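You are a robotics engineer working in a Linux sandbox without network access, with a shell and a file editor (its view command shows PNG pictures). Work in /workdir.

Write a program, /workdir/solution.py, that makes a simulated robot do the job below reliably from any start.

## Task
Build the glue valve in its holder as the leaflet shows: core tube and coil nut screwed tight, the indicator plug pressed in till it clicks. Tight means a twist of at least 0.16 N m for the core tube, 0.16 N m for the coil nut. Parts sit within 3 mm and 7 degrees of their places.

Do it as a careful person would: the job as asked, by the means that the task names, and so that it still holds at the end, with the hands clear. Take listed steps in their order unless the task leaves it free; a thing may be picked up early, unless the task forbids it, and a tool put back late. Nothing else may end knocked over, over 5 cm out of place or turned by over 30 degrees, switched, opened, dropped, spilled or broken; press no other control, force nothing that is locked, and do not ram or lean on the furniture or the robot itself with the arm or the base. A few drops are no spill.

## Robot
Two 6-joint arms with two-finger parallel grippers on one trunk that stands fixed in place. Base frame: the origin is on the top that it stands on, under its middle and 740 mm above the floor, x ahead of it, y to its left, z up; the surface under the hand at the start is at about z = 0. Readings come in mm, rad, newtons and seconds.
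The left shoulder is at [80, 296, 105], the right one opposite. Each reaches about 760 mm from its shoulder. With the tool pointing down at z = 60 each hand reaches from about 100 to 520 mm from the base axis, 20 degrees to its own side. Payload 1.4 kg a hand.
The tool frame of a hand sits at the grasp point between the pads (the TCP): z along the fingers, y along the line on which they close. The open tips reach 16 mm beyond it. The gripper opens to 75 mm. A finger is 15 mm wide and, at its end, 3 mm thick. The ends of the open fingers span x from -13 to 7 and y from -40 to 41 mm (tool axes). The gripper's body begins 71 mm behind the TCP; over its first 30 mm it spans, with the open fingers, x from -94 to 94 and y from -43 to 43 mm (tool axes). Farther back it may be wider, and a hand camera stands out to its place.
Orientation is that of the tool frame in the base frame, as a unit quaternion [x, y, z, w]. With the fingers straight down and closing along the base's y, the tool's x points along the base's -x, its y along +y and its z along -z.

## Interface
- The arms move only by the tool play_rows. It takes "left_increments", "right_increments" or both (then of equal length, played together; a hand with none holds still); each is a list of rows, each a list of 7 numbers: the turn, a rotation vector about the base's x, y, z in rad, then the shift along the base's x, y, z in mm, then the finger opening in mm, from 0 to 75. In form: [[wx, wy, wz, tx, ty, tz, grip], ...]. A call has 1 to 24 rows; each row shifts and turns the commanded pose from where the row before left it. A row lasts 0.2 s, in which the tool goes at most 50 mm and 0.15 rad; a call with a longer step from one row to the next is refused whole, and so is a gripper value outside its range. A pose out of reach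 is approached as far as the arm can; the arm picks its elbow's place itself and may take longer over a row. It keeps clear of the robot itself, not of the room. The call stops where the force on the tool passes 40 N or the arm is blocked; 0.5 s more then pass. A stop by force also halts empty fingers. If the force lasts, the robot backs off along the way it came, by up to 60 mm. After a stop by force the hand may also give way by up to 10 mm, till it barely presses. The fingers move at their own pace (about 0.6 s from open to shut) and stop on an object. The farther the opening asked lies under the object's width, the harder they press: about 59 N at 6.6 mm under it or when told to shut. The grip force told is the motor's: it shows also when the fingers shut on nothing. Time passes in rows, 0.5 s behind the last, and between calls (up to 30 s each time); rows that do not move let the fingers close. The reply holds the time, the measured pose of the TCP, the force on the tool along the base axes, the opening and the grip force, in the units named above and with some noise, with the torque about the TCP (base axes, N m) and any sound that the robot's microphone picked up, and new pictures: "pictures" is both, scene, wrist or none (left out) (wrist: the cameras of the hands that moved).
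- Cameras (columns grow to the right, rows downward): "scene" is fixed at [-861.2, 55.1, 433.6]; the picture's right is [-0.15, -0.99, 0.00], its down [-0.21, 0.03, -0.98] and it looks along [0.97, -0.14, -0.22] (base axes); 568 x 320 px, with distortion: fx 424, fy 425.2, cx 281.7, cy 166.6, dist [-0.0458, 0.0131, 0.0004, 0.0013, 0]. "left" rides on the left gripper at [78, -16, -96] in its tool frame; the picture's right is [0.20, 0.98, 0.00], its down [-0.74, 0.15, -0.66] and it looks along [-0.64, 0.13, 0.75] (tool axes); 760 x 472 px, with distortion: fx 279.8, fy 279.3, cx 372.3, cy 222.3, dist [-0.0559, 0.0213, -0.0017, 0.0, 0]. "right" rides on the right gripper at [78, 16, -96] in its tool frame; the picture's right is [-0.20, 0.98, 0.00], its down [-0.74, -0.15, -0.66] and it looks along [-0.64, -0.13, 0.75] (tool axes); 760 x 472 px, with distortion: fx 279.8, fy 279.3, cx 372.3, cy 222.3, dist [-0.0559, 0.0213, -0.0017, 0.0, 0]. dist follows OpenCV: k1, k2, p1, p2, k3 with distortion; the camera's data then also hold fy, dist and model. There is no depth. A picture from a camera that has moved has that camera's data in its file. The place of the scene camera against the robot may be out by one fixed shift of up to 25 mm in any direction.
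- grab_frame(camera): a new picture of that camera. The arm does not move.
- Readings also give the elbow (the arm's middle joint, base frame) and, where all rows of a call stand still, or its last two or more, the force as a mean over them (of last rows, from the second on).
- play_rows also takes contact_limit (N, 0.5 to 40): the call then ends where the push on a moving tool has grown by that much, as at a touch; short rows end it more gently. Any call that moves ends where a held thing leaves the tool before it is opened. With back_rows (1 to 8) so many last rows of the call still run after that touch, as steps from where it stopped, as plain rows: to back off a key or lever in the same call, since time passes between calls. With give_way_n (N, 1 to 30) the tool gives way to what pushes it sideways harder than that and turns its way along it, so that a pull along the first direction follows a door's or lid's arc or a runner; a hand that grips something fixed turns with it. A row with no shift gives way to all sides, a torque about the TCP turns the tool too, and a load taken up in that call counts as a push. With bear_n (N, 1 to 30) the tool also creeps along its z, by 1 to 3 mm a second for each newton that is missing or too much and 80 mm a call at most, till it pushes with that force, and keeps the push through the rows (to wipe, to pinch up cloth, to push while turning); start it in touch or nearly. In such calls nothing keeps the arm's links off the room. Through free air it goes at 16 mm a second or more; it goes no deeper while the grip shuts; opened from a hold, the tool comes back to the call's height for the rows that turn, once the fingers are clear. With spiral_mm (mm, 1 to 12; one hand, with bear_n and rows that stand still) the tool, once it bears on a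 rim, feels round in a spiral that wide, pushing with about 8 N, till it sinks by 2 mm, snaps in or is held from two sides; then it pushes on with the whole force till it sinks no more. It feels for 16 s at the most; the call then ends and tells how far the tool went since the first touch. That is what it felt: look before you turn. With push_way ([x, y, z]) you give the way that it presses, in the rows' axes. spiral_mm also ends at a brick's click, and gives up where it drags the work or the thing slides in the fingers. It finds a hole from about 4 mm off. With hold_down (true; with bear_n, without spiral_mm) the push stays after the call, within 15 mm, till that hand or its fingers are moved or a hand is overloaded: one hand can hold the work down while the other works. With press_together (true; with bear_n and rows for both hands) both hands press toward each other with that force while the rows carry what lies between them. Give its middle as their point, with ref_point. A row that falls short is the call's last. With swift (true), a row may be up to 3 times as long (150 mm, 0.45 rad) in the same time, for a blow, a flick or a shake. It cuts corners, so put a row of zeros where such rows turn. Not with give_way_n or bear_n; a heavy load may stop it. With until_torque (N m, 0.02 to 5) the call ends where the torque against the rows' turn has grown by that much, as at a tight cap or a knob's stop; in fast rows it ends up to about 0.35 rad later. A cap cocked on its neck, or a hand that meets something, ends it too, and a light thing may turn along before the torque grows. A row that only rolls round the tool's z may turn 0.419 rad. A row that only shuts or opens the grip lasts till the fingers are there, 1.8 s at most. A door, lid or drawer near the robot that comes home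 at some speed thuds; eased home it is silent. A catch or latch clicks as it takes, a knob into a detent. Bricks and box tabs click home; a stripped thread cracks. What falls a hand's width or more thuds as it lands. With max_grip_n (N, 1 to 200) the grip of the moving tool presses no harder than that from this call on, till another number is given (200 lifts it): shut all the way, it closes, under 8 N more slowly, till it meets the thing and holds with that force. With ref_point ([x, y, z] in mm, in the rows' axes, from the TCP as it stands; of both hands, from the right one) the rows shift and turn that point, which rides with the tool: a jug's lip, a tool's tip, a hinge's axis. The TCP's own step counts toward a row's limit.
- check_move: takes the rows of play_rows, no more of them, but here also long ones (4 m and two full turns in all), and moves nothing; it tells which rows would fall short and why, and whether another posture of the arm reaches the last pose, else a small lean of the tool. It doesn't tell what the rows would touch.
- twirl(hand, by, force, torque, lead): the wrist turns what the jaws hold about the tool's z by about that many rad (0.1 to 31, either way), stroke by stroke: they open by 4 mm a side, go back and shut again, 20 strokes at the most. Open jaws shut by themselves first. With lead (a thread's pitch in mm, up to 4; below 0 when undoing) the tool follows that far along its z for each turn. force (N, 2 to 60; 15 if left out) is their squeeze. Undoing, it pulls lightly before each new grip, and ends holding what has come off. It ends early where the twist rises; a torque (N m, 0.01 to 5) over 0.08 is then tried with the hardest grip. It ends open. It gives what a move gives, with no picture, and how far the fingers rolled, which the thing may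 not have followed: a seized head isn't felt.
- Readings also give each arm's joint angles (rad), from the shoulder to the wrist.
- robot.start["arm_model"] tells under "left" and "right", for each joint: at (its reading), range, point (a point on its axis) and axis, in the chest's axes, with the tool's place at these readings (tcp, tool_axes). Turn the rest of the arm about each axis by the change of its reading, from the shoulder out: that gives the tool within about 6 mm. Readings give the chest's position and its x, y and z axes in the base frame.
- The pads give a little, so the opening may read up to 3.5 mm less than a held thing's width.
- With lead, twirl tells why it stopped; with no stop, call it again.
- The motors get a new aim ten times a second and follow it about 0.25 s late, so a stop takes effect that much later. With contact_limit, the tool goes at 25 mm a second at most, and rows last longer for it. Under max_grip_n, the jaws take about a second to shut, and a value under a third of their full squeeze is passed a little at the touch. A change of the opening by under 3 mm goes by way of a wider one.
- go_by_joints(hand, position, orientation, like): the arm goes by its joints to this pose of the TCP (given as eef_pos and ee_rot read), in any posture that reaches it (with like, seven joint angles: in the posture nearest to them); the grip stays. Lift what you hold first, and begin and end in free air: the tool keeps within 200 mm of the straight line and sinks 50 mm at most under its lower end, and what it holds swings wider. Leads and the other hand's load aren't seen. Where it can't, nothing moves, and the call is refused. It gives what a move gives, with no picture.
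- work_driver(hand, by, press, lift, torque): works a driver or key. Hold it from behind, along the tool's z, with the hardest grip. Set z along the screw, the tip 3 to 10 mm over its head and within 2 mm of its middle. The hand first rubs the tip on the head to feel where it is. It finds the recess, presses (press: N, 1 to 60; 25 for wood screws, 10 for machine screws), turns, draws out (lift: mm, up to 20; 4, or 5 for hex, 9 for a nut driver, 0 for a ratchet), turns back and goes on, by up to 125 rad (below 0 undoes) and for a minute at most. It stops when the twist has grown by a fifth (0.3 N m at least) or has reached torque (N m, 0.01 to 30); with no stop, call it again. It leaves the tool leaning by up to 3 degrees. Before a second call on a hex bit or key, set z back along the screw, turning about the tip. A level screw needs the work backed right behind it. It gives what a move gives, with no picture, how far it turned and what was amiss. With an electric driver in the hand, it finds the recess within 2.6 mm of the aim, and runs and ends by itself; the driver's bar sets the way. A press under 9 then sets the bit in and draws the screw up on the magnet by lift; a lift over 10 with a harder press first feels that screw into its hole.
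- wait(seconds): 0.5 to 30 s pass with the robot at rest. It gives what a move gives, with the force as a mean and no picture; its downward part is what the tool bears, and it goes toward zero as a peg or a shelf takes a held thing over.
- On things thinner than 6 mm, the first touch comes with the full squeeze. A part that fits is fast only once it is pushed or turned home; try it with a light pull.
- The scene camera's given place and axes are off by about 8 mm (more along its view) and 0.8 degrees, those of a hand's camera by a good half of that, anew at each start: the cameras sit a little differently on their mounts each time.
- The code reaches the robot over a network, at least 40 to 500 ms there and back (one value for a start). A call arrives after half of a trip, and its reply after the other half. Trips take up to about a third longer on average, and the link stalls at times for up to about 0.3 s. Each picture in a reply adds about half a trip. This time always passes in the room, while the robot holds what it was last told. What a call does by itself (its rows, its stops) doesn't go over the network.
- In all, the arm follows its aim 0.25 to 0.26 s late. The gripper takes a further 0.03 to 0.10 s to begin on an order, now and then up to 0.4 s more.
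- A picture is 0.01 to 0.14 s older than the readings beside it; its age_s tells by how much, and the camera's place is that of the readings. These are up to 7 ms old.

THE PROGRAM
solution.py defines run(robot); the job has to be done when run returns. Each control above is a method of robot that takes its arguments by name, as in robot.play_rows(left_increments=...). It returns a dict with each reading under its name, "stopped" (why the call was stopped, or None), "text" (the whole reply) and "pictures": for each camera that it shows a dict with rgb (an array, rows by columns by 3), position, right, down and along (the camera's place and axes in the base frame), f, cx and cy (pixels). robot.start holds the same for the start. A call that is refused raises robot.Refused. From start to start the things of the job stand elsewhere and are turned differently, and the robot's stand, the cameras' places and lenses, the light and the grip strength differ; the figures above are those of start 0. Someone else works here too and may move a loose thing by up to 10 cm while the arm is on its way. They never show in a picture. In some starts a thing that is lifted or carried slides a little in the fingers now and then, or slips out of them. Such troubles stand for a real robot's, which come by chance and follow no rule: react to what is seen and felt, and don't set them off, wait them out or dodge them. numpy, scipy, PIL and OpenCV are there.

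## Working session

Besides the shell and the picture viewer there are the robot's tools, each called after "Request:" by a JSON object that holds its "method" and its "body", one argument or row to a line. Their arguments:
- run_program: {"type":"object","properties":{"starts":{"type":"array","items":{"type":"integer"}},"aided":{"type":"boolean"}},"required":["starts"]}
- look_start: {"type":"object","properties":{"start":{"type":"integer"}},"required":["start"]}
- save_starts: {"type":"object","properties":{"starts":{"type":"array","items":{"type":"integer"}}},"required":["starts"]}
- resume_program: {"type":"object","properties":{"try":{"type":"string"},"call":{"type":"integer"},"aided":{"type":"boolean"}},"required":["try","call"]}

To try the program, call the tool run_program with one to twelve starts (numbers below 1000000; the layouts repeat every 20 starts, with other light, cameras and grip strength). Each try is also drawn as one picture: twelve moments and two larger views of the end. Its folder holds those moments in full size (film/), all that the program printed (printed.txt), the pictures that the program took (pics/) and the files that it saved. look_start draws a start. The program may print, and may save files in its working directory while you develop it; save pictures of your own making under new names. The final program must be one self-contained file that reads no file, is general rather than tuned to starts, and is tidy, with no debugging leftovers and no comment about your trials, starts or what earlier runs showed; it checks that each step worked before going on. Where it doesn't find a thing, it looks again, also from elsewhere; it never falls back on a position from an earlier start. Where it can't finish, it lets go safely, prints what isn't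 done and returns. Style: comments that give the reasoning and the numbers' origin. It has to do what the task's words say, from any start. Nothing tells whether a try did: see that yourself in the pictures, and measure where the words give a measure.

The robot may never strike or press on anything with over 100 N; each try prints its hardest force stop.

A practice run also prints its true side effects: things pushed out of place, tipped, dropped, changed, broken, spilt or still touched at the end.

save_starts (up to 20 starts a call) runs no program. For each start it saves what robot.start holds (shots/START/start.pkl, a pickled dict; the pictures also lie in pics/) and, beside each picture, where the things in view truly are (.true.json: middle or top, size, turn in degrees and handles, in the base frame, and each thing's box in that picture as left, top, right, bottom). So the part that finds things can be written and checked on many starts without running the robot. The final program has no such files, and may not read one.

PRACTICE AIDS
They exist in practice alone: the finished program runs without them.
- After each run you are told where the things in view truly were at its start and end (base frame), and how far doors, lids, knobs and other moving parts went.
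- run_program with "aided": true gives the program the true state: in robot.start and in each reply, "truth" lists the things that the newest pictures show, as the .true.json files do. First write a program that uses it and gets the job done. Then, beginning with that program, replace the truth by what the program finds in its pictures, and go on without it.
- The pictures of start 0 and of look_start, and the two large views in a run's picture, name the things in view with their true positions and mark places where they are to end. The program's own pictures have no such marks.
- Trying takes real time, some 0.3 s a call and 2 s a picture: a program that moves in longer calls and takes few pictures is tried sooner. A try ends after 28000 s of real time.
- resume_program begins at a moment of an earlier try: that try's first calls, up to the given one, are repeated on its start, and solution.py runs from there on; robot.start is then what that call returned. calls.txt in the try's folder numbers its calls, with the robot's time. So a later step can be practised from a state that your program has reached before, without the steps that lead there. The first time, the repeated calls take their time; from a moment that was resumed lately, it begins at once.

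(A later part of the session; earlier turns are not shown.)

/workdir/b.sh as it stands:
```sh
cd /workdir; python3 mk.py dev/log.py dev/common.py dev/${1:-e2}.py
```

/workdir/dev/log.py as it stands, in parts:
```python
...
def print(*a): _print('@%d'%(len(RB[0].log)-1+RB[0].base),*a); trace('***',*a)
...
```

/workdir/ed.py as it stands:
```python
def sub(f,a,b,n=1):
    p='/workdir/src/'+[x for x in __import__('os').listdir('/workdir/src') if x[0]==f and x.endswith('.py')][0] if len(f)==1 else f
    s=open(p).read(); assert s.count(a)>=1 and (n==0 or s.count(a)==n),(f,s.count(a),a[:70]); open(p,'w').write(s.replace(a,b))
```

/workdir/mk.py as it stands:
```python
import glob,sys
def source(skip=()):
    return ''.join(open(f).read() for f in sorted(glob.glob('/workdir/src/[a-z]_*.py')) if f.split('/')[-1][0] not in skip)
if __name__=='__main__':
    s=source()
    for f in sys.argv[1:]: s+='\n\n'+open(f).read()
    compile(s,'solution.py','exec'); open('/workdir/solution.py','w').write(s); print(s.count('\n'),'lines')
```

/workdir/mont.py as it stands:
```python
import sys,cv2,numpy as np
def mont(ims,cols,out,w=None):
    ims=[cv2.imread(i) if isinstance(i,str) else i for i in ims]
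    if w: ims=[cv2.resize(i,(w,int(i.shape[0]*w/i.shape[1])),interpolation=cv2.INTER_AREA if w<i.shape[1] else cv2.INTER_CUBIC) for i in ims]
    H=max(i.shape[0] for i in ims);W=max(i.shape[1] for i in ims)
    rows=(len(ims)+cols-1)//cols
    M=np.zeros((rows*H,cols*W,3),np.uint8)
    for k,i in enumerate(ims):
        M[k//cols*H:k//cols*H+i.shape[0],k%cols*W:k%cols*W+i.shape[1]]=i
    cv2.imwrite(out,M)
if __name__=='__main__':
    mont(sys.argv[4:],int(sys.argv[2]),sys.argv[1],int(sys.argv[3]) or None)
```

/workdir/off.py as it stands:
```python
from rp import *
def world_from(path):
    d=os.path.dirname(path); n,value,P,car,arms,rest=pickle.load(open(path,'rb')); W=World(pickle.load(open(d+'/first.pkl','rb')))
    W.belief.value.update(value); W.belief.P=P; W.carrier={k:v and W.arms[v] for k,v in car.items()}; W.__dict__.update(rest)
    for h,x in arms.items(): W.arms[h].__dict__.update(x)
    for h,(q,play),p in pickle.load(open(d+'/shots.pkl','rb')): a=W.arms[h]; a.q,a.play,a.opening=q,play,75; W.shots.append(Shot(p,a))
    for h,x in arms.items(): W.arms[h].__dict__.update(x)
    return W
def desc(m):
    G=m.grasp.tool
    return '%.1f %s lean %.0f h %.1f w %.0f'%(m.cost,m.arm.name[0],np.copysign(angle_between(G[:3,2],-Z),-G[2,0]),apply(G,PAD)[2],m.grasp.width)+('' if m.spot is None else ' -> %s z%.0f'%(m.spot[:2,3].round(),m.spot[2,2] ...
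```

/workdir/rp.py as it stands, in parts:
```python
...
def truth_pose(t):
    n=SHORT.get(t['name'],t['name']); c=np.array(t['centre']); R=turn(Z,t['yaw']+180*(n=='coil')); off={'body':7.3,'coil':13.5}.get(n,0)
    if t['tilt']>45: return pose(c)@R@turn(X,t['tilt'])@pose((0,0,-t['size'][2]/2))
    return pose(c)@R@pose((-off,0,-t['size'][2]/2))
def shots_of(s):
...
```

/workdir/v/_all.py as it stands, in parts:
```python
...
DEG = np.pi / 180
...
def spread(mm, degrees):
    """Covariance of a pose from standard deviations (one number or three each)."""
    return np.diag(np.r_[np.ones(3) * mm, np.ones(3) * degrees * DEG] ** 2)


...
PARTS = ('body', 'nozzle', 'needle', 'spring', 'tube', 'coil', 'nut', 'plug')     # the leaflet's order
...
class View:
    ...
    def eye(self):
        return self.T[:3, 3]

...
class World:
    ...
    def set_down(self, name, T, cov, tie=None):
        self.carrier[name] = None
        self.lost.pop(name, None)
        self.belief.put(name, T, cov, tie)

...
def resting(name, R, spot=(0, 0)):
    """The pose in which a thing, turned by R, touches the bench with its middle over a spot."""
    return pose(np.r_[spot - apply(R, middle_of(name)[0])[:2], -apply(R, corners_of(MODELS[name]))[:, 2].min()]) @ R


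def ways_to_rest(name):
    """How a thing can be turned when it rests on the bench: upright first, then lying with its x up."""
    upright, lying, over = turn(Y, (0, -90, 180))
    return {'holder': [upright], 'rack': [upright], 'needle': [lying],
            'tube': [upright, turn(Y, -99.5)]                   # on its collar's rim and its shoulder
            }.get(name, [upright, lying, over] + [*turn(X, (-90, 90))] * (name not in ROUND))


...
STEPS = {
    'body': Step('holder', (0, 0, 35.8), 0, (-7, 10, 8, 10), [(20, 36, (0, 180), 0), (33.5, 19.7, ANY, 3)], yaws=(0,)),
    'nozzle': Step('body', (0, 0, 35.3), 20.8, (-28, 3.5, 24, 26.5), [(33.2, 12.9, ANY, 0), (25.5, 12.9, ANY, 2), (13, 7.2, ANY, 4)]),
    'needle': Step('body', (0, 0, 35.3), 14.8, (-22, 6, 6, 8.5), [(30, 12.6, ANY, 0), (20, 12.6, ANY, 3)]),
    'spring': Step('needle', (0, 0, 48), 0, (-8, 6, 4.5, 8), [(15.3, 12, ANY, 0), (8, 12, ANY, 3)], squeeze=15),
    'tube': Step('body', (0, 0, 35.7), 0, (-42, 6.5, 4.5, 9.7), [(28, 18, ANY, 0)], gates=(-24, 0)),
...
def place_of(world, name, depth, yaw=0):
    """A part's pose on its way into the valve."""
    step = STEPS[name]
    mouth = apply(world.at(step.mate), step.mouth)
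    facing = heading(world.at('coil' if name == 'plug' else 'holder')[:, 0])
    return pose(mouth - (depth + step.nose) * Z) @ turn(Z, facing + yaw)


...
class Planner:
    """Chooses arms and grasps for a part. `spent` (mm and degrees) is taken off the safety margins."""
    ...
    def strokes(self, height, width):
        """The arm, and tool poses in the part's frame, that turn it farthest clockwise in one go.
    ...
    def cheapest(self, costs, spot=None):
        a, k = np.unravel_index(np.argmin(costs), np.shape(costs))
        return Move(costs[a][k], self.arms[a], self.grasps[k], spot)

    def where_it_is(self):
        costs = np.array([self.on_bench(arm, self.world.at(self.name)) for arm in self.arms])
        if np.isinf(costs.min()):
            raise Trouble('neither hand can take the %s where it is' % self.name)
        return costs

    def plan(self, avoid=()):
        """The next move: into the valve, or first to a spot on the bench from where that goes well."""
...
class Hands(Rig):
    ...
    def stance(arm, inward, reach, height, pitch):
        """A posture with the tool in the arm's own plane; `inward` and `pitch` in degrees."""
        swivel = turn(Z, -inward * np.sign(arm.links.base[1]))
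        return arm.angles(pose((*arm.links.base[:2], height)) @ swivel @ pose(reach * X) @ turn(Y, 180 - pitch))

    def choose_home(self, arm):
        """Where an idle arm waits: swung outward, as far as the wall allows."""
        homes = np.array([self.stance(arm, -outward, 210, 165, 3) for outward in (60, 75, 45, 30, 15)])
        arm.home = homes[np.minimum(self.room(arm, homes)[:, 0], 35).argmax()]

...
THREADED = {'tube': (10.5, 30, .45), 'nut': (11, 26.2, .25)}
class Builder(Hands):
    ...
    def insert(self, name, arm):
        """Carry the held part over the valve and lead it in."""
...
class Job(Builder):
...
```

```bash
cd /workdir; python3 - <<'E'
from ed import sub
sub('g',"np.insert(spots, 2, [[5], [0]], -1)[..., None, :])","spots[..., None, :] @ np.eye(2, 4) + [0, 0, 5, 0])")
sub('k',"np.insert(spots, 2, [[10], [0]], 1)[:, None], 100)","spots[:, None] @ np.eye(2, 4) + [0, 0, 10, 0], 100)")
E
time python3 a3.py 13 5 6 12
```

```text
13: [376. 134.] -90 hold3 rack3 plug3 spri3 body3 coil3 nut3 nozz3(0.3) tube3(0.3) need3 46
5: [326.  31.] -90 hold3 rack3 plug3 spri3 body3 coil3 nut3 nozz3 tube3 need3 53
6: [ 378. -135.] -45 hold3 rack3 plug3 spri3(0.5) body3 coil3 nut3 nozz3 tube3(0.6) need3 BAD(18,19) 45
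12: [314. -75.] -47 hold3 rack3 plug3 spri3 body3 coil3 nut2(0.3) nozz3 tube3 needle NONE 41
real	1m35.889s
user	3m5.056s
sys	0m3.182s
```

```bash
cd /workdir; cat rp.py | head -60; cat > a6.py <<'E'
from off import *
from multiprocessing import Pool
def load(s):
    W,shots,TR=shots_of(s); W.shots=shots
    value,P,car,W.clutter=pickle.load(open(f'v/w_{s:02d}.pkl','rb')); W.belief.value.update(value); W.belief.P=P; W.carrier=car
    g=Job.__new__(Job); g.world=W
    for a in W.arms.values(): a.opening=75; a.q=g.stance(a,-10,180,160,3)
    for a in W.arms.values(): g.choose_home(a)
    for a in W.arms.values(): a.q=a.home
    return g,W,TR
def one(s):
    cv2.setNumThreads(1); g,W,TR=load(s); out=f'{s}: homes '+str([round(a.home[0]/DEG) for a in W.arms.values()])
    for n in PARTS:
        if n not in W.carrier: W.set_down(n,truth_pose(TR[n]) if n in TR else resting(n,ways_to_rest(n)[0],(300,0)),spread(1,1))
    for n in PARTS:
        t0=time.time(); out+=f'\n   {n}:'
        try:
            for k in range(3):
                m=Planner(W,n).plan(); out+=' | '+desc(m)
                if m.spot is None: break
                W.set_down(n,m.spot,spread(1,1))
            W.set_down(n,place_of(W,n,STEPS[n].seat,(STEPS[n].yaws or (0,))[0]),spread(1,1))
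            if n in THREADED: a,tl=Planner(W,n).strokes(*THREADED[n][:2]); out+=f' strokes {a.name} {len(tl)*6}'
            if n=='coil': p=Planner(W,n); out+=' straighten '+desc(p.cheapest(p.where_it_is()))
        except Trouble as e: out+=f' TROUBLE {e}'; W.set_down(n,place_of(W,n,STEPS[n].seat,(STEPS[n].yaws or (0,))[0]),spread(1,1))
        out+=f' ({time.time()-t0:.0f}s)'
    print(out,flush=True)
if __name__=='__main__': Pool(2).map(one,[int(a) for a in sys.argv[1:]] or range(20),1)
E
time python3 a6.py 13 5 6 12
```

```text
from lib import *
import os
SHORT={'valve body':'body','brass nozzle':'nozzle','armature needle':'needle','return spring':'spring','core tube':'tube','round coil':'coil','coil nut':'nut','indicator plug':'plug','valve parts block':'rack'}
def truth_pose(t):
    n=SHORT.get(t['name'],t['name']); c=np.array(t['centre']); R=turn(Z,t['yaw']+180*(n=='coil')); off={'body':7.3,'coil':13.5}.get(n,0)
    if t['tilt']>45: return pose(c)@R@turn(X,t['tilt'])@pose((0,0,-t['size'][2]/2))
    return pose(c)@R@pose((-off,0,-t['size'][2]/2))
def shots_of(s):
    L=survey(s); W=World(L[0]['rep']); shots=[]; P={h:[] for h in HANDS}; TR={}
    for e in L:
        for t in e['rep'].get('truth') or []: TR.setdefault(SHORT.get(t['name'],t['name']),t)
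    for e in L[1:]:
        r=e['rep']
        if 'left_eef_pos' not in r: continue
        for a in W.arms.values(): a.read(r)
        for h,p in r.get('pictures',{}).items():
            if h in HANDS and W.arms[h].opening>70 and len(P[h])<6: P[h].append(p); shots.append(Shot(p,W.arms[h]))
    for h in HANDS: W.learn_camera(W.arms[h],P[h])
    return W,shots,TR
if __name__=='__main__':
    W,shots,TR=shots_of(int(sys.argv[1])); mont([cv2.rotate(sh.rgb[:,:,::-1],cv2.ROTATE_180) for sh in shots],3,'v/a.png'); print(len(shots)); print({k:(t['centre'],t['tilt']) for k,t in TR.items()})
5: homes [-60, 60]
   body: | 3.6 l lean 0 h 20.0 w 36 (1s)
   nozzle: | 4.7 l lean 8 h 33.2 w 13 (4s)
   needle: | 13.9 r lean 90 h 30.0 w 13 -> [ 298. -137.] z0 | 9.1 l lean -52 h 32.1 w 13 (10s)
   spring: | 4.6 l lean -15 h 15.3 w 12 (2s)
   tube: | 4.1 l lean -15 h 28.0 w 18 strokes left 240 (1s)
   coil: | 4.9 r lean 15 h 20.0 w 36 straighten 1.1 l lean 15 h 20.0 w 36 (1s)
   nut: | 4.0 r lean -15 h 11.0 w 26 strokes left 186 (2s)
   plug: | 4.9 l lean 8 h 22.0 w 18 (0s)
13: homes [-59, 60]
   body: | 4.0 l lean -7 h 20.0 w 36 (1s)
   nozzle: | 4.4 l lean 0 h 33.2 w 13 (4s)
   needle: | 9.5 l lean -52 h 32.1 w 13 (2s)
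   spring: | 4.5 l lean -15 h 15.3 w 12 (2s)
   tube: | 5.4 l lean 15 h 28.0 w 18 strokes left 246 (1s)
   coil: | 7.6 l lean 8 h 20.0 w 36 -> [195. 105.] z1 | 4.0 l lean -22 h 20.0 w 36 straighten 1.2 l lean 8 h 20.0 w 36 (13s)
   nut: | 6.6 l lean -22 h 11.0 w 26 strokes left 234 (2s)
   plug: | 4.3 l lean -15 h 22.0 w 18 (0s)
6: homes [-60, 74]
   body: | 4.8 r lean 0 h 20.0 w 36 (0s)
   nozzle: | 5.4 r lean 8 h 33.2 w 13 (3s)
   needle: TROUBLE neither hand can take the needle where it is (0s)
   spring: | 5.1 r lean 8 h 15.3 w 12 (3s)
   tube: | 3.9 r lean -15 h 28.0 w 18 strokes right 240 (1s)
   coil: | 4.8 r lean -7 h 20.0 w 36 straighten 1.2 r lean 8 h 20.0 w 36 (1s)
   nut: | 4.5 r lean -7 h 11.0 w 26 strokes right 234 (2s)
   plug: | 4.8 r lean -15 h 22.0 w 18 (0s)
12: homes [-58, 77]
   body: | 3.6 r lean -7 h 20.0 w 36 (0s)
   nozzle: | 4.0 r lean 0 h 33.2 w 13 (3s)
   needle: | 66.9 l lean -135 h 17.5 w 13 -> [207. 334.] z0 | 10.9 l lean 68 h 31.3 w 13 (5s)
   spring: | 4.9 r lean 8 h 15.3 w 12 (1s)
   tube: | 3.9 r lean 8 h 28.0 w 18 strokes right 240 (1s)
   coil: | 4.8 r lean 8 h 20.0 w 36 straighten 1.3 r lean 8 h 20.0 w 36 (1s)
   nut: | 3.6 r lean -15 h 11.0 w 26 strokes right 240 (1s)
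   plug: | 4.8 l lean 15 h 22.0 w 18 (0s)
real	0m39.604s
user	1m14.606s
sys	0m0.618s
```

```bash
cd /workdir; ./b.sh; rm -rf v/src_036; cp -r src v/src_036; free -m
```

```text
2258 lines
               total        used        free      shared  buff/cache   available
Mem:            3984         341        3395          13         492        3643
Swap:              0           0           0
```

Request:
{"method": "run_program", "body": {
  "starts": [17,18,19,25,27,30,31,33,26,32],
  "aided": true
}}

```text
start 17: the program ran to its end; ended at 702 s after 300 calls; force stops 0; side effects: none; picture: runs/036_start17/film.png
truly, at the start (base frame, mm): valve body middle [202.0, -3.0, 18.0], turned -176.0 degrees; brass nozzle middle [441.0, 25.0, 17.0], turned 56.0 degrees; armature needle middle [225.0, 61.0, 6.0], turned -86.0 degrees; return spring middle [229.0, 198.0, 33.0], turned -107.0 degrees; round coil middle [369.0, -182.0, 18.0], turned -166.0 degrees; core tube middle [220.0, -99.0, 33.0], turned -29.0 degrees; coil nut middle [358.0, 101.0, 8.0], turned 34.0 degrees; indicator plug middle [216.0, 156.0, 39.0], turned -107.0 degrees; valve parts block middle [235.0, 220.0, 15.0], turned -107.0 degrees; grease tub middle [630.0, -350.0, 37.0], turned -90.0 degrees; shim carton middle [630.0, 400.0, 26.0], turned -90.0 degrees; leaflet middle [584.0, -20.0, 133.0], turned -90.0 degrees
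truly, at the end (base frame, mm): valve body middle [325.0, -27.0, 44.0], turned -90.0 degrees; armature needle middle [226.0, 118.0, 6.0], turned 88.0 degrees; return spring middle [229.0, 198.0, 33.0], turned -107.0 degrees; round coil middle [369.0, -182.0, 18.0], turned -166.0 degrees; core tube middle [220.0, -99.0, 33.0], turned -29.0 degrees; coil nut middle [358.0, 101.0, 8.0], turned 34.0 degrees; indicator plug middle [216.0, 156.0, 39.0], turned -107.0 degrees; clogged element middle [315.0, -660.0, 32.0], turned -90.0 degrees; valve parts block middle [235.0, 220.0, 15.0], turned -107.0 degrees; filter cover middle [295.0, -860.0, 89.0], turned -90.0 degrees; exchange valve middle [245.0, 870.0, 23.0], turned -90.0 degrees
@206 ! play_rows stopped in row 9 (right hand): the held thing left the tool; the commanded pose is now the measured one []
@207 needle: the right arm stopped: the needle slipped out
@221 needle: neither hand can take the needle where it is
@225 needle: neither hand can take the needle where it is
@233 needle: neither hand can take the needle where it is
@241 needle: neither hand can take the needle where it is
@249 needle: neither hand can take the needle where it is
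@257 needle: neither hand can take the needle where it is
@265 needle: neither hand can take the needle where it is
@273 needle: neither hand can take the needle where it is
@281 needle: neither hand can take the needle where it is
@289 needle: neither hand can take the needle where it is
@297 needle: neither hand can take the needle where it is
@297 Not done: needle, spring, tube, coil, nut, plug (the needle is not in place)
@300 real 866 cpu 106 sim 702.3

start 18: the program ran to its end; ended at 1443 s after 792 calls; force stops 0; side effects: none; picture: runs/036_start18/film.png
truly, at the start (base frame, mm): valve body middle [264.0, 373.0, 18.0], turned 178.0 degrees; brass nozzle middle [343.0, 267.0, 17.0], turned 86.0 degrees; armature needle middle [408.0, -2.0, 6.0], turned 31.0 degrees; return spring middle [391.0, 371.0, 33.0], turned -76.0 degrees; round coil middle [537.0, -117.0, 18.0], turned -43.0 degrees; core tube middle [243.0, 178.0, 33.0], turned 84.0 degrees; coil nut middle [218.0, 102.0, 8.0], turned -107.0 degrees; indicator plug middle [401.0, 329.0, 39.0], turned -76.0 degrees; valve parts block middle [385.0, 393.0, 15.0], turned -76.0 degrees; clogged element middle [365.0, -510.0, 32.0], turned -90.0 degrees; leaflet middle [601.0, 162.0, 133.0], turned -89.0 degrees; grease tub middle [680.0, -200.0, 37.0], turned -90.0 degrees; filter cover middle [345.0, -710.0, 89.0], turned -90.0 degrees
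truly, at the end (base frame, mm): valve body middle [375.0, 123.0, 44.0], turned -91.0 degrees; round coil middle [375.0, 144.0, 84.0], turned -90.0 degrees; core tube middle [375.0, 130.0, 85.0], turned 37.0 degrees; coil nut middle [375.0, 130.0, 111.0], turned -164.0 degrees; indicator plug middle [375.0, 163.0, 101.0], turned 90.0 degrees; clogged element middle [365.0, -510.0, 32.0], turned -90.0 degrees; valve parts block middle [385.0, 393.0, 15.0], turned -76.0 degrees; filter cover middle [345.0, -710.0, 89.0], turned -90.0 degrees
@411 The tube is tight: 0.31 N m.
@413 plan coil 9.0 right lean 23.0 at [ 535. -141.    0.] [249.  -8.   0.]
@420 coil: the coil is not seen where it was
@735 The nut is tight: 0.27 N m.
@771 ! play_rows None ['heard: snap']
@789 The valve is built.
@789 bod 26/0/-91 noz 14/0/127 nee 38/1/157 spr 78/1/-120 tub 52/0/37 coi 66/0/-90 nut 103/0/-164 plu 83/0/90
@792 real 1798 cpu 138 sim 1442.7

start 19: the program ran to its end; ended at 1511 s after 963 calls; force stops 0; side effects: none; picture: runs/036_start19/film.png
truly, at the start (base frame, mm): valve body middle [323.0, 172.0, 18.0], turned -7.0 degrees; armature needle middle [366.0, 354.0, 6.0], turned 158.0 degrees; return spring middle [460.0, 205.0, 33.0], turned -68.0 degrees; round coil middle [350.0, -128.0, 18.0], turned -93.0 degrees; core tube middle [203.0, 135.0, 33.0], turned 150.0 degrees; coil nut middle [289.0, 118.0, 8.0], turned -161.0 degrees; indicator plug middle [476.0, 164.0, 39.0], turned -68.0 degrees; valve parts block middle [451.0, 225.0, 15.0], turned -68.0 degrees; grease tub middle [680.0, -300.0, 37.0], turned -90.0 degrees; clogged element middle [365.0, -610.0, 32.0], turned -90.0 degrees; shim carton middle [680.0, 450.0, 26.0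], turned -90.0 degrees; leaflet middle [624.0, 27.0, 133.0], turned -91.0 degrees
truly, at the end (base frame, mm): valve body middle [375.0, 23.0, 44.0], turned -91.0 degrees; round coil middle [375.0, 43.0, 84.0], turned -92.0 degrees; core tube middle [375.0, 30.0, 85.0], turned 111.0 degrees; coil nut middle [375.0, 30.0, 111.0], turned 165.0 degrees; indicator plug middle [376.0, 62.0, 101.0], turned -93.0 degrees; clogged element middle [365.0, -610.0, 32.0], turned -90.0 degrees; filter cover middle [345.0, -810.0, 89.0], turned -90.0 degrees; valve parts block middle [451.0, 225.0, 15.0], turned -68.0 degrees
@445 ! play_rows stopped in row 4 (left hand): the held thing left the tool; the commanded pose is now the measured one []
@446 tube: the left arm stopped: stopped in row 4 (left hand): the held thing left the tool; the commanded pose is now the measured one
@490 The tube is tight: 0.46 N m.
@908 The nut is tight: 0.26 N m.
@942 ! play_rows None ['heard: snap']
@960 The valve is built.
@960 bod 26/0/-91 noz 14/0/-113 nee 38/1/69 spr 78/1/-77 tub 52/0/111 coi 66/0/-92 nut 103/0/165 plu 83/0/-93
@963 real 1808 cpu 122 sim 1511.1

start 25: the program ran to its end; ended at 2011 s after 1077 calls; force stops 0; side effects: none; picture: runs/036_start25/film.png
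truly, at the start (base frame, mm): valve body middle [306.0, 153.0, 18.0], turned -99.0 degrees; brass nozzle middle [449.0, 254.0, 17.0], turned -118.0 degrees; armature needle middle [331.0, -115.0, 6.0], turned 166.0 degrees; round coil middle [319.0, -215.0, 18.0], turned 176.0 degrees; core tube middle [228.0, 29.0, 33.0], turned 43.0 degrees; coil nut middle [204.0, -75.0, 8.0], turned 53.0 degrees; indicator plug middle [298.0, 227.0, 39.0], turned -100.0 degrees; valve parts block middle [309.0, 292.0, 15.0], turned -100.0 degrees; grease tub middle [630.0, -300.0, 37.0], turned -90.0 degrees; shim carton middle [630.0, 450.0, 26.0], turned -90.0 degrees; leaflet middle [559.0, -17.0, 133.0], turned -90.0 degrees; clogged element middle [315.0, -610.0, 32.0], turned -90.0 degrees
truly, at the end (base frame, mm): valve body middle [325.0, 23.0, 44.0], turned -91.0 degrees; round coil middle [325.0, 43.0, 84.0], turned -91.0 degrees; core tube middle [325.0, 30.0, 85.0], turned 73.0 degrees; coil nut middle [325.0, 30.0, 111.0], turned 129.0 degrees; indicator plug middle [326.0, 63.0, 101.0], turned -92.0 degrees; clogged element middle [315.0, -610.0, 32.0], turned -90.0 degrees; valve parts block middle [309.0, 292.0, 15.0], turned -100.0 degrees; filter cover middle [295.0, -810.0, 89.0], turned -90.0 degrees
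@143 plan needle 13.7 right lean 90.0 at [ 324. -139.    6.] [ 230. -173.    6.]
@395 tube: the tube does not go in
@663 The tube is tight: 0.44 N m.
@1022 The nut is tight: 0.27 N m.
@1058 ! play_rows None ['heard: snap']
@1074 The valve is built.
@1074 bod 26/0/-91 noz 14/0/-121 nee 38/2/4 spr 77/2/57 tub 52/0/73 coi 66/0/-91 nut 103/0/129 plu 83/0/-92
@1077 real 2589 cpu 173 sim 2011.0

start 27: the program ran to its end; ended at 1781 s after 932 calls; force stops 0; side effects: none; picture: runs/036_start27/film.png
truly, at the start (base frame, mm): valve body middle [247.0, 127.0, 18.0], turned 86.0 degrees; brass nozzle middle [422.0, 357.0, 17.0], turned 100.0 degrees; armature needle middle [459.0, -52.0, 6.0], turned -138.0 degrees; return spring middle [435.0, 167.0, 33.0], turned -54.0 degrees; round coil middle [407.0, -135.0, 18.0], turned -24.0 degrees; core tube middle [262.0, 36.0, 33.0], turned -157.0 degrees; coil nut middle [482.0, 54.0, 8.0], turned -162.0 degrees; indicator plug middle [461.0, 131.0, 39.0], turned -54.0 degrees; valve parts block middle [422.0, 185.0, 15.0], turned -54.0 degrees; grease tub middle [680.0, -300.0, 37.0], turned -90.0 degrees; clogged element middle [365.0, -610.0, 32.0], turned -90.0 degrees; shim carton middle [680.0, 450.0, 26.0], turned -90.0 degrees; leaflet middle [634.0, 30.0, 133.0], turned -90.0 degrees
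truly, at the end (base frame, mm): valve body middle [375.0, 23.0, 44.0], turned -91.0 degrees; round coil middle [375.0, 43.0, 84.0], turned -91.0 degrees; core tube middle [375.0, 30.0, 85.0], turned 164.0 degrees; coil nut middle [375.0, 30.0, 111.0], turned -152.0 degrees; indicator plug middle [376.0, 63.0, 101.0], turned -91.0 degrees; clogged element middle [365.0, -610.0, 32.0], turned -90.0 degrees; filter cover middle [345.0, -810.0, 89.0], turned -90.0 degrees
@44 plan body 7.5 left lean 0.0 at [235. 123.  -0.] [216. 197.   0.]
@50 body: the needle is not seen where it was
@64 plan body 7.5 right lean 8.0 at [234. 122.   0.] [250. -48.   0.]
@185 plan needle 13.8 right lean 90.0 at [470. -60.   6.] [ 201. -136.    6.]
@207 needle: the needle is not seen where it was
@505 The tube is tight: 0.37 N m.
@878 The nut is tight: 0.26 N m.
@913 ! play_rows None ['heard: snap']
@929 The valve is built.
@929 bod 26/0/-91 noz 14/0/57 nee 38/1/101 spr 78/1/-63 tub 52/0/164 coi 66/0/-91 nut 103/0/-152 plu 83/0/-91
@932 real 2071 cpu 164 sim 1781.3

start 30: the program ran to its end; ended at 3744 s after 1699 calls; force stops 1, the hardest at 40 N; side effects: none; picture: runs/036_start30/film.png
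truly, at the start (base frame, mm): valve body middle [193.0, 139.0, 18.0], turned -89.0 degrees; brass nozzle middle [384.0, 81.0, 15.0], turned 133.0 degrees; armature needle middle [260.0, 59.0, 6.0], turned 123.0 degrees; return spring middle [435.0, 222.0, 33.0], turned -115.0 degrees; round coil middle [316.0, -286.0, 18.0], turned 32.0 degrees; core tube middle [311.0, -96.0, 33.0], turned 117.0 degrees; coil nut middle [250.0, 114.0, 8.0], turned -102.0 degrees; indicator plug middle [416.0, 182.0, 39.0], turned -115.0 degrees; valve parts block middle [444.0, 242.0, 15.0], turned -115.0 degrees; grease tub middle [680.0, -300.0, 37.0], turned -90.0 degrees; clogged element middle [365.0, -610.0, 32.0], turned -90.0 degrees; shim carton middle [680.0, 450.0, 26.0], turned -90.0 degrees; leaflet middle [624.0, 29.0, 133.0], turned -92.0 degrees
truly, at the end (base frame, mm): valve body middle [375.0, 23.0, 44.0], turned -91.0 degrees; round coil middle [375.0, 43.0, 84.0], turned -91.0 degrees; core tube middle [375.0, 30.0, 85.0], turned 132.0 degrees; coil nut middle [375.0, 30.0, 111.0], turned 49.0 degrees; indicator plug middle [416.0, 183.0, 39.0], turned -115.0 degrees; clogged element middle [365.0, -610.0, 32.0], turned -90.0 degrees; valve parts block middle [444.0, 242.0, 15.0], turned -115.0 degrees; filter cover middle [345.0, -810.0, 89.0], turned -90.0 degrees
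@144 ! play_rows stopped in row 12 (left hand): the force on the tool passed its limit at 40 N (the readings are from after the stop); the commanded pose is now the measured one []
@145 body: the left arm stopped: stopped in row 12 (left hand): the force on the tool passed its limit at 40 N (the readings are from after the stop); the commanded pose is now the measured one
@203 plan nozzle 17.8 left lean -68.0 at [362.  75.  14.] [229. -66.   6.]
@353 spring: the plug is not seen where it was
@654 The tube is tight: 0.36 N m.
@1051 The nut is tight: 0.47 N m.
@1058 plug: the plug is not seen where it was
@1208 plug: the plug is not to be found
@1365 plug: the plug is not to be found
@1517 plug: the plug is not to be found
@1554 plug: the plug is not seen where it was
@1699 ^^^
  File "solution.py", line 1333, in travel
    self.realign(arm)
    ~~~~~~~~~~~~^^^^^
  File "solution.py", line 1221, in realign
    self.call('go_by_joints', hand=arm.name, position=list(self.reply[arm.name + '_eef_pos']),
    ~~~~~~~~~^^^^^^^^^^^^^^^^^^^^^^^^^^^^^^^^^^^^^^^^^^^^^^^^^^^^^^^^^^^^^^^^^^^^^^^^^^^^^^^^^
              orientation=list(self.reply[arm.name + '_ee_rot']), like=list(self.reply[arm.name + '_joint angles']))
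              ^^^^^^^^^^^^^^^^^^^^^^^^^^^^^^^^^^^^^^^^^^^^^^^^^^^^^^^^^^^^^^^^^^^^^^^^^^^^^^^^^^^^^^^^^^^^^^^^^^^^^^
  File "solution.py", line 1188, in call
    self.reply = getattr(self.robot, control)(**arguments)
                 ~~~~~~~~~~~~~~~~~~~~~~~~~~~~^^^^^^^^^^^^^
  File "solution.py", line 2150, in f
    assert len(s.log)<LIMIT[0],'call limit'; rep=getattr(s._r,k)(**a); lite=dict(rep)
           ^^^^^^^^^^^^^^^^^^^
AssertionError: call limit

@1699 real 4739 cpu 1077 sim 3744.2

start 31: the program ran to its end; ended at 1448 s after 881 calls; force stops 0; side effects: none; picture: runs/036_start31/film.png
truly, at the start (base frame, mm): valve body middle [543.0, 145.0, 18.0], turned 22.0 degrees; brass nozzle middle [256.0, -30.0, 17.0], turned -95.0 degrees; armature needle middle [247.0, -158.0, 6.0], turned 97.0 degrees; return spring middle [448.0, -5.0, 33.0], turned -75.0 degrees; round coil middle [478.0, -227.0, 18.0], turned -50.0 degrees; core tube middle [341.0, -344.0, 33.0], turned -14.0 degrees; coil nut middle [455.0, -292.0, 8.0], turned -6.0 degrees; indicator plug middle [459.0, -48.0, 39.0], turned -75.0 degrees; leaflet middle [634.0, -170.0, 133.0], turned -90.0 degrees; valve parts block middle [443.0, 16.0, 15.0], turned -75.0 degrees; shim carton middle [680.0, 250.0, 26.0], turned -90.0 degrees
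truly, at the end (base frame, mm): valve body middle [375.0, -177.0, 44.0], turned -91.0 degrees; round coil middle [376.0, -157.0, 84.0], turned -95.0 degrees; core tube middle [375.0, -170.0, 85.0], turned 16.0 degrees; coil nut middle [375.0, -170.0, 111.0], turned 17.0 degrees; indicator plug middle [378.0, -137.0, 101.0], turned -94.0 degrees; exchange valve middle [295.0, 720.0, 23.0], turned -90.0 degrees; clogged element middle [365.0, -810.0, 32.0], turned -90.0 degrees; brown mailer right inner wall middle [210.0, 868.0, 2.0], turned to 0.0 degrees (shut 90.0, open 0.0)
truly, parts that move: brown mailer right inner wall turns from 90 (shut) to 0 (open) degrees: 0 at the start, 0 to 0 on the way, 0 at the end; brown mailer right wall top turns from 90 (shut) to 0 (open) degrees: 0 at the start, 0 to 0 on the way, 0 at the end
@44 plan body 7.7 left lean 15.0 at [534. 148.   0.] [220. -85.   0.]
@153 plan needle 13.8 left lean -97.0 at [ 222. -159.    6.] [300.  56.   6.]
@489 The tube is tight: 0.49 N m.
@826 The nut is tight: 0.26 N m.
@863 ! play_rows None ['heard: snap']
@878 The valve is built.
@878 bod 26/0/-91 noz 14/0/-131 nee 38/1/178 spr 78/1/65 tub 52/0/16 coi 66/0/-95 nut 103/0/17 plu 83/0/-94
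@881 real 1819 cpu 132 sim 1448.3

start 33: the program ran to its end; ended at 1513 s after 866 calls; force stops 0; side effects: none; picture: runs/036_start33/film.png
truly, at the start (base frame, mm): valve body middle [434.0, 285.0, 18.0], turned 98.0 degrees; brass nozzle middle [217.0, 285.0, 17.0], turned 48.0 degrees; armature needle middle [451.0, 189.0, 6.0], turned 174.0 degrees; return spring middle [312.0, 315.0, 33.0], turned -93.0 degrees; round coil middle [422.0, 11.0, 18.0], turned 117.0 degrees; core tube middle [489.0, 70.0, 33.0], turned 72.0 degrees; coil nut middle [423.0, -88.0, 8.0], turned -26.0 degrees; indicator plug middle [310.0, 271.0, 39.0], turned -93.0 degrees; valve parts block middle [313.0, 336.0, 15.0], turned -93.0 degrees; clogged element middle [365.0, -510.0, 32.0], turned -90.0 degrees; leaflet middle [634.0, 130.0, 133.0], turned -90.0 degrees; grease tub middle [680.0, -200.0, 37.0], turned -90.0 degrees; filter cover middle [345.0, -710.0, 89.0], turned -90.0 degrees
truly, at the end (base frame, mm): valve body middle [375.0, 123.0, 44.0], turned -91.0 degrees; round coil middle [375.0, 144.0, 84.0], turned -90.0 degrees; core tube middle [375.0, 130.0, 85.0], turned 35.0 degrees; coil nut middle [375.0, 130.0, 111.0], turned -8.0 degrees; indicator plug middle [375.0, 163.0, 101.0], turned -90.0 degrees; clogged element middle [365.0, -510.0, 32.0], turned -90.0 degrees; valve parts block middle [313.0, 336.0, 15.0], turned -93.0 degrees; filter cover middle [345.0, -710.0, 89.0], turned -90.0 degrees
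@465 The tube is tight: 0.39 N m.
@467 plan coil 7.7 left lean 8.0 at [415.  23.  -0.] [208. 160.   0.]
@818 The nut is tight: 0.29 N m.
@848 ! play_rows None ['heard: snap']
@863 The valve is built.
@863 bod 26/0/-91 noz 14/0/107 nee 38/1/137 spr 78/1/80 tub 52/0/35 coi 66/0/-90 nut 103/0/-8 plu 83/0/-90
@866 real 1913 cpu 142 sim 1513.3

start 26: the program ran to its end; ended at 1672 s after 964 calls; force stops 1, the hardest at 40 N; side effects: none; picture: runs/036_start26/film.png
truly, at the start (base frame, mm): valve body middle [173.0, 39.0, 18.0], turned -73.0 degrees; brass nozzle middle [375.0, 27.0, 17.0], turned 2.0 degrees; armature needle middle [458.0, -165.0, 11.0], turned 67.0 degrees; return spring middle [283.0, 75.0, 33.0], turned -33.0 degrees; round coil middle [450.0, -386.0, 18.0], turned -156.0 degrees; core tube middle [223.0, -165.0, 33.0], turned 152.0 degrees; coil nut middle [304.0, -65.0, 8.0], turned 9.0 degrees; indicator plug middle [320.0, 50.0, 39.0], turned -33.0 degrees; shim carton middle [304.0, 375.0, 26.0], turned -45.0 degrees; valve parts block middle [265.0, 87.0, 15.0], turned -33.0 degrees; leaflet middle [546.0, 57.0, 133.0], turned -46.0 degrees
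truly, at the end (base frame, mm): valve body middle [390.0, -143.0, 44.0], turned -46.0 degrees; round coil middle [376.0, -129.0, 84.0], turned -44.0 degrees; core tube middle [385.0, -138.0, 85.0], turned -148.0 degrees; coil nut middle [385.0, -138.0, 111.0], turned 74.0 degrees; indicator plug middle [362.0, -115.0, 101.0], turned -43.0 degrees; shim carton middle [304.0, 375.0, 26.0], turned -45.0 degrees
@45 ! play_rows stopped in row 8 (left hand): the arm was blocked; the commanded pose is now the measured one []
@49 ! play_rows stopped in row 6 (left hand): the arm was blocked; the commanded pose is now the measured one []
@50 body: the left arm stopped: stopped in row 6 (left hand): the arm was blocked; the commanded pose is now the measured one
@153 ! play_rows stopped in row 9 (left hand): the force on the tool passed its limit at 40 N (the readings are from after the stop); the commanded pose is now the measured one []
@165 plan needle 14.3 right lean 98.0 at [ 430. -153.   10.] [ 320. -283.    6.]
@169 needle: the needle is not seen where it was
@173 plan needle 17.7 right lean -75.0 at [ 472. -169.    2.] [ 390. -291.    6.]
@177 needle: the needle is not seen where it was
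@181 plan needle 16.7 right lean -83.0 at [ 475. -170.    1.] [ 390. -291.    6.]
@188 needle: the needle is not seen where it was
@209 plan needle 16.3 right lean 112.0 at [ 430. -155.   18.] [ 346. -293.    6.]
@597 The tube is tight: 0.32 N m.
@649 ! play_rows stopped in row 5 (left hand): the arm was blocked; the commanded pose is now the measured one []
@914 The nut is tight: 0.30 N m.
@946 ! play_rows None ['heard: snap']
@961 The valve is built.
@961 bod 26/0/-46 noz 14/0/-13 nee 38/1/84 spr 78/1/-64 tub 52/0/-148 coi 66/0/-44 nut 103/0/74 plu 83/0/-43
@964 real 2158 cpu 178 sim 1672.3

start 32: the program ran to its end; ended at 1768 s after 947 calls; force stops 0; side effects: none; picture: runs/036_start32/film.png
truly, at the start (base frame, mm): valve body middle [255.0, -168.0, 18.0], turned 26.0 degrees; brass nozzle middle [210.0, -15.0, 17.0], turned 115.0 degrees; armature needle middle [143.0, 248.0, 6.0], turned -58.0 degrees; round coil middle [488.0, -172.0, 18.0], turned -136.0 degrees; core tube middle [189.0, -64.0, 33.0], turned 34.0 degrees; coil nut middle [258.0, -340.0, 8.0], turned 151.0 degrees; indicator plug middle [281.0, 64.0, 39.0], turned -25.0 degrees; shim carton middle [233.0, 445.0, 26.0], turned -45.0 degrees; valve parts block middle [222.0, 91.0, 15.0], turned -25.0 degrees; leaflet middle [498.0, 116.0, 133.0], turned -45.0 degrees; grease tub middle [764.0, -85.0, 37.0], turned -45.0 degrees; clogged element middle [760.0, -527.0, 32.0], turned -45.0 degrees
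truly, at the end (base frame, mm): valve body middle [319.0, -72.0, 44.0], turned -46.0 degrees; round coil middle [305.0, -57.0, 84.0], turned -46.0 degrees; core tube middle [315.0, -67.0, 85.0], turned -2.0 degrees; coil nut middle [315.0, -67.0, 111.0], turned -52.0 degrees; indicator plug middle [292.0, -43.0, 101.0], turned -46.0 degrees
@152 plan needle 21.4 left lean -128.0 at [174. 262.   6.] [213. 228.   6.]
@156 ! play_rows stopped in row 7 (left hand): the arm was blocked; the commanded pose is now the measured one []
@157 needle: the left arm stopped: stopped in row 7 (left hand): the arm was blocked; the commanded pose is now the measured one
@172 plan needle 21.9 left lean -128.0 at [174. 259.   6.] [232. 239.   6.]
@226 ! play_rows stopped in row 11 (left hand): the arm was blocked; the commanded pose is now the measured one []
@228 ! play_rows stopped in row 6 (left hand): the arm was blocked (forearm on something outside); the commanded pose is now the measured one []
@229 needle: the left arm stopped: stopped in row 6 (left hand): the arm was blocked (forearm on something outside); the commanded pose is now the measured one
@234 ! play_rows stopped in row 21 (left hand): the arm was blocked; the commanded pose is now the measured one []
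@236 ! play_rows stopped in row 5 (left hand): the arm was blocked (forearm on something outside); the commanded pose is now the measured one []
@237 needle: the left arm stopped: stopped in row 5 (left hand): the arm was blocked (forearm on something outside); the commanded pose is now the measured one
@570 The tube is tight: 0.50 N m.
@887 The nut is tight: 0.29 N m.
@927 ! play_rows None ['heard: snap']
@945 The valve is built.
@945 bod 26/0/-46 noz 14/0/92 nee 38/1/63 spr 78/1/-46 tub 52/0/-2 coi 66/0/-46 nut 103/0/-52 plu 83/0/-46
@947 real 2048 cpu 159 sim 1767.8
```

```bash
cd /workdir; cat m.sh; awk '$1>=150 || /find|plan|\*\*\*|lookout/' runs/036_start17/trace.txt | sed -n '1,400p' | grep -n "" | sed -n '14,75p' | cut -c1-220
```

```text
# m.sh RUNDIR n1 n2 ... (or a-b) -> v/a.png
cd /workdir; python3 - "$@" <<'P'
import sys,glob,os
from mont import mont
d=glob.glob('runs/'+sys.argv[1]+'*')[0]; have=sorted(int(f[:-4]) for f in os.listdir(d+'/o')); N=[]
for a in sys.argv[2:]:
    lo,hi=(a.split('-')*2)[:2]; N+=[n for n in have if int(lo)<=n<=int(hi)]
N=N or have; mont([f'{d}/o/{n:04d}.jpg' for n in N[:15]],min(5,len(N)),'v/a.png',360); print(N)
P
14:CHECKPOINT nozzle 120
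15:plan nozzle 6.0 left lean 15.0 at [445.  23.  -0.] None
16:150 r witnesses nozzle hol=0.58/0.8 noz=0.68/0.2 bod=0.49/0.6 | xy [ 3.41 -0.88] depth -29.1 sd [0.47 0.47 0.45] z 68.7 tilt 0.0 | true [324, -24, 86] foot 69 tilt 0 yaw 30
17:162 l hover nozzle hol=0.56/1.3 noz=0.70/0.9 bod=0.43/0.8 | xy [-0.57 -0.42] depth -1.9 sd [0.99 0.98 1.33] z 41.7 tilt 3.7 | true [325, -20, 58] foot 41 tilt 0 yaw 30
18:163 r hover nozzle hol=0.57/0.7 bod=0.46/0.4 | xy [-0.44 -0.3 ] depth -2.1 sd [1.   0.99 1.34] z 41.8 tilt 3.7 | true [325, -20, 58] foot 41 tilt 0 yaw 30
19:169 l hover nozzle hol=0.53/1.1 bod=0.41/1.1 noz=0.64/0.6 | xy [-0.04  0.29] depth -2.8 sd [0.91 0.97 1.11] z 42.5 tilt 0.3 | true [326, -21, 60] foot 42 tilt 4 yaw 27
20:170 r hover nozzle hol=0.56/0.5 bod=0.48/0.3 | xy [-0.08  0.25] depth -2.8 sd [0.92 0.97 1.12] z 42.5 tilt 0.3 | true [326, -21, 59] foot 42 tilt 4 yaw 27
21:173 l hover nozzle hol=0.54/0.9 bod=0.42/0.9 noz=0.64/0.5 | xy [ 0.24 -0.05] depth -2.7 sd [0.81 0.92 1.03] z 42.4 tilt 0.6 | true [325, -21, 59] foot 42 tilt 4 yaw 25
22:174 r hover nozzle hol=0.56/0.6 bod=0.47/0.3 | xy [ 0.24 -0.05] depth -2.7 sd [0.82 0.92 1.04] z 42.4 tilt 0.6 | true [326, -21, 59] foot 42 tilt 4 yaw 25
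23:176 l insert nozzle hol=0.54/1.2 bod=0.42/0.8 noz=0.64/0.2 | xy [-0.26 -0.34] depth 1.7 sd [0.76 0.86 0.98] z 38.0 tilt 1.4 | true [325, -20, 55] foot 38 tilt 3 yaw 25
24:178 l insert nozzle hol=0.51/1.0 bod=0.42/0.7 noz=0.63/0.3 | xy [ 0.   -0.09] depth 1.6 sd [0.73 0.87 0.9 ] z 38.1 tilt 0.4 | true [325, -21, 56] foot 38 tilt 5 yaw 23
25:182 bring (no nozzle)
26:188 lookout (no nozzle)
27:lookout [330. -22.  64.] ('right', array([ 296., -155.,  197.]))
28:192 lookout (no nozzle)
29:lookout [330. -22.  53.] ('right', array([328., -91., 231.]))
30:*** ok nozzle 192 14.0 0
31:CHECKPOINT needle 192
32:plan needle 9.5 right lean -60.0 at [253.  62.   6.] None
33:196 r expect needle hol=0.61/0.4 nee=0.51/0.3 |  z 6.3 tilt 90.0 | true [225, 61, 6] foot 0 tilt 90 yaw -86
34:199 r expect needle hol=0.66/0.5 nee=0.55/0.9 |  z 6.3 tilt 90.0 | true [225, 61, 6] foot 0 tilt 90 yaw -86
35:203 r expect needle hol=0.69/0.6 nee=0.50/0.8 |  z 6.3 tilt 90.0 | true [225, 61, 6] foot 0 tilt 90 yaw -86
36:205 r seize needle hol=0.66/0.7 nee=0.57/0.9 |  z 5.9 tilt 89.5 | true [225, 61, 6] foot 0 tilt 90 yaw -87
37:*** ! play_rows stopped in row 9 (right hand): the held thing left the tool; the commanded pose is now the measured one []
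38:*** needle: the right arm stopped: the needle slipped out
39:find needle 1 (np.float64(0.26), np.int64(1), array([230.,  59.,   6.]), np.float64(0.0)) ([226.0, 118.0, 6.0], 90)
40:217 lookout (no needle)
41:lookout [224.  59.   6.] ('left', array([274., 226., 171.]))
42:find needle 2 (np.float64(0.18), np.int64(1), array([232.,  59.,   6.]), np.float64(0.0)) ([226.0, 118.0, 6.0], 90)
43:221 lookout (no needle)
44:lookout [226.  59.   6.] ('left', array([ 59., 105., 171.]))
45:find needle 3 (np.float64(0.37), np.int64(2), array([231., 118.,   6.]), np.float64(0.0)) ([226.0, 118.0, 6.0], 90)
46:*** needle: neither hand can take the needle where it is
47:find needle 1 (np.float64(0.2), np.int64(1), array([231., 116.,   6.]), np.float64(0.0)) ([226.0, 118.0, 6.0], 90)
48:225 lookout (no needle)
49:lookout [225. 117.   6.] ('left', array([245., 153., 242.]))
50:find needle 2 (np.float64(0.58), np.int64(2), array([231., 118.,   6.]), np.float64(0.0)) ([226.0, 118.0, 6.0], 90)
51:*** needle: neither hand can take the needle where it is
52:find needle 1 (np.float64(0.39), np.int64(1), array([230., 118.,   6.]), np.float64(0.0)) ([226.0, 118.0, 6.0], 90)
53:229 lookout (no needle)
54:lookout [224. 119.   6.] ('left', array([ 20., 119., 133.]))
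55:find needle 2 (np.float64(0.5), np.int64(1), array([230., 119.,   6.]), np.float64(0.0)) ([226.0, 118.0, 6.0], 90)
56:233 lookout (no needle)
57:lookout [224. 119.   6.] ('left', array([259., 138., 243.]))
58:find needle 3 (np.float64(0.83), np.int64(2), array([231., 118.,   6.]), np.float64(0.0)) ([226.0, 118.0, 6.0], 90)
59:*** needle: neither hand can take the needle where it is
60:find needle 1 (np.float64(0.36), np.int64(1), array([231., 117.,   6.]), np.float64(0.0)) ([226.0, 118.0, 6.0], 90)
61:237 lookout (no needle)
62:lookout [225. 118.   6.] ('left', array([ 22., 119., 134.]))
63:find needle 2 (np.float64(0.54), np.int64(1), array([231., 118.,   6.]), np.float64(0.0)) ([226.0, 118.0, 6.0], 90)
64:241 lookout (no needle)
65:lookout [225. 119.   6.] ('left', array([260., 138., 243.]))
66:find needle 3 (np.float64(0.89), np.int64(2), array([231., 118.,   6.]), np.float64(0.0)) ([226.0, 118.0, 6.0], 90)
67:*** needle: neither hand can take the needle where it is
68:find needle 1 (np.float64(0.37), np.int64(1), array([231., 117.,   6.]), np.float64(0.0)) ([226.0, 118.0, 6.0], 90)
69:245 lookout (no needle)
70:lookout [225. 118.   6.] ('left', array([ 22., 118., 135.]))
71:find needle 2 (np.float64(0.52), np.int64(1), array([231., 118.,   6.]), np.float64(0.0)) ([226.0, 118.0, 6.0], 90)
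72:249 lookout (no needle)
73:lookout [225. 118.   6.] ('left', array([261., 138., 243.]))
74:find needle 3 (np.float64(0.83), np.int64(2), array([230., 118.,   6.]), np.float64(0.0)) ([226.0, 118.0, 6.0], 90)
75:*** needle: neither hand can take the needle where it is
```

```bash
cd /workdir; grep -n "plug" runs/036_start30/trace.txt | head -60 | cut -c1-200
```

```text
3:find plug 12 (np.float64(0.13), np.int64(2), array([432., 169.,   9.]), np.float64(0.0)) ([416.0, 182.0, 39.0], 0)
11:find plug 12 (np.float64(0.1), np.int64(1), array([433., 168.,   9.]), np.float64(0.0)) ([416.0, 182.0, 39.0], 0)
14:find plug 13 (np.float64(0.06), np.int64(1), array([433., 169.,   9.]), np.float64(0.0)) ([416.0, 182.0, 39.0], 0)
17:find plug 14 (np.float64(0.09), np.int64(1), array([433., 169.,   9.]), np.float64(0.0)) ([416.0, 182.0, 39.0], 0)
20:find plug 15 (np.float64(0.04), np.int64(2), array([432., 168.,   9.]), np.float64(0.0)) ([416.0, 182.0, 39.0], 0)
123:*** spring: the plug is not seen where it was
128:find plug 1 None ([416.0, 183.0, 39.0], 0)
131:find plug 2 None ([416.0, 183.0, 39.0], 0)
134:find plug 3 None ([416.0, 183.0, 39.0], 0)
137:find plug 4 (np.float64(0.05), np.int64(1), array([429., 186.,  18.]), np.float64(1.0)) ([416.0, 183.0, 39.0], 0)
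140:find plug 5 (np.float64(0.02), np.int64(1), array([429., 187.,  18.]), np.float64(1.0)) ([416.0, 183.0, 39.0], 0)
143:find plug 6 (np.float64(-0.0), np.int64(1), array([429., 186.,  18.]), np.float64(1.0)) ([416.0, 183.0, 39.0], 0)
146:find plug 7 (np.float64(-0.02), np.int64(1), array([428., 186.,  18.]), np.float64(1.0)) ([416.0, 183.0, 39.0], 0)
149:find plug 8 (np.float64(-0.05), np.int64(1), array([429., 187.,  18.]), np.float64(1.0)) ([416.0, 183.0, 39.0], 0)
152:find plug 9 (np.float64(-0.06), np.int64(1), array([429., 186.,  18.]), np.float64(1.0)) ([416.0, 183.0, 39.0], 0)
155:find plug 10 (np.float64(-0.03), np.int64(2), array([436., 191.,  18.]), np.float64(1.0)) ([416.0, 183.0, 39.0], 0)
272:CHECKPOINT plug 1053
273:plan plug 6.6 left lean 8.0 at [435. 191.  -0.] None
274:1058 l expect plug hol=0.66/0.6 plu=0.14/2.7 |  z -0.0 tilt 0.0 | true [416, 183, 39] foot 21 tilt 0 yaw -115
275:*** plug: the plug is not seen where it was
276:find plug 1 None ([416.0, 183.0, 39.0], 0)
277:1062 lookout (no plug)
279:find plug 2 None ([416.0, 183.0, 39.0], 0)
280:1066 lookout (no plug)
282:find plug 3 None ([416.0, 183.0, 39.0], 0)
283:1070 lookout (no plug)
285:find plug 4 None ([416.0, 183.0, 39.0], 0)
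286:1074 lookout (no plug)
288:find plug 5 None ([416.0, 183.0, 39.0], 0)
289:1078 lookout (no plug)
291:find plug 6 None ([416.0, 183.0, 39.0], 0)
292:1082 lookout (no plug)
294:find plug 7 (np.float64(0.04), np.int64(2), array([419., 176.,  18.]), np.float64(1.0)) ([416.0, 183.0, 39.0], 0)
295:1086 lookout (no plug)
297:find plug 8 None ([416.0, 183.0, 39.0], 0)
298:1090 lookout (no plug)
300:find plug 9 None ([416.0, 183.0, 39.0], 0)
301:1094 lookout (no plug)
303:find plug 10 None ([416.0, 183.0, 39.0], 0)
304:1098 lookout (no plug)
306:find plug 1 None ([416.0, 183.0, 39.0], 0)
307:1102 lookout (no plug)
309:find plug 2 None ([416.0, 183.0, 39.0], 0)
310:1106 lookout (no plug)
312:find plug 3 None ([416.0, 183.0, 39.0], 0)
313:1110 lookout (no plug)
315:find plug 4 (np.float64(0.05), np.int64(1), array([452., 193.,  18.]), np.float64(1.0)) ([416.0, 183.0, 39.0], 0)
316:1114 lookout (no plug)
318:find plug 5 (np.float64(-0.01), np.int64(1), array([452., 191.,  18.]), np.float64(1.0)) ([416.0, 183.0, 39.0], 0)
319:1118 lookout (no plug)
321:find plug 6 (np.float64(-0.07), np.int64(1), array([454., 191.,  18.]), np.float64(1.0)) ([416.0, 183.0, 39.0], 0)
322:1122 lookout (no plug)
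324:find plug 7 None ([416.0, 183.0, 39.0], 0)
325:1126 lookout (no plug)
327:find plug 8 None ([416.0, 183.0, 39.0], 0)
328:1132 lookout (no plug)
330:find plug 9 None ([416.0, 183.0, 39.0], 0)
331:1136 lookout (no plug)
333:find plug 10 None ([416.0, 183.0, 39.0], 0)
334:1140 lookout (no plug)
```

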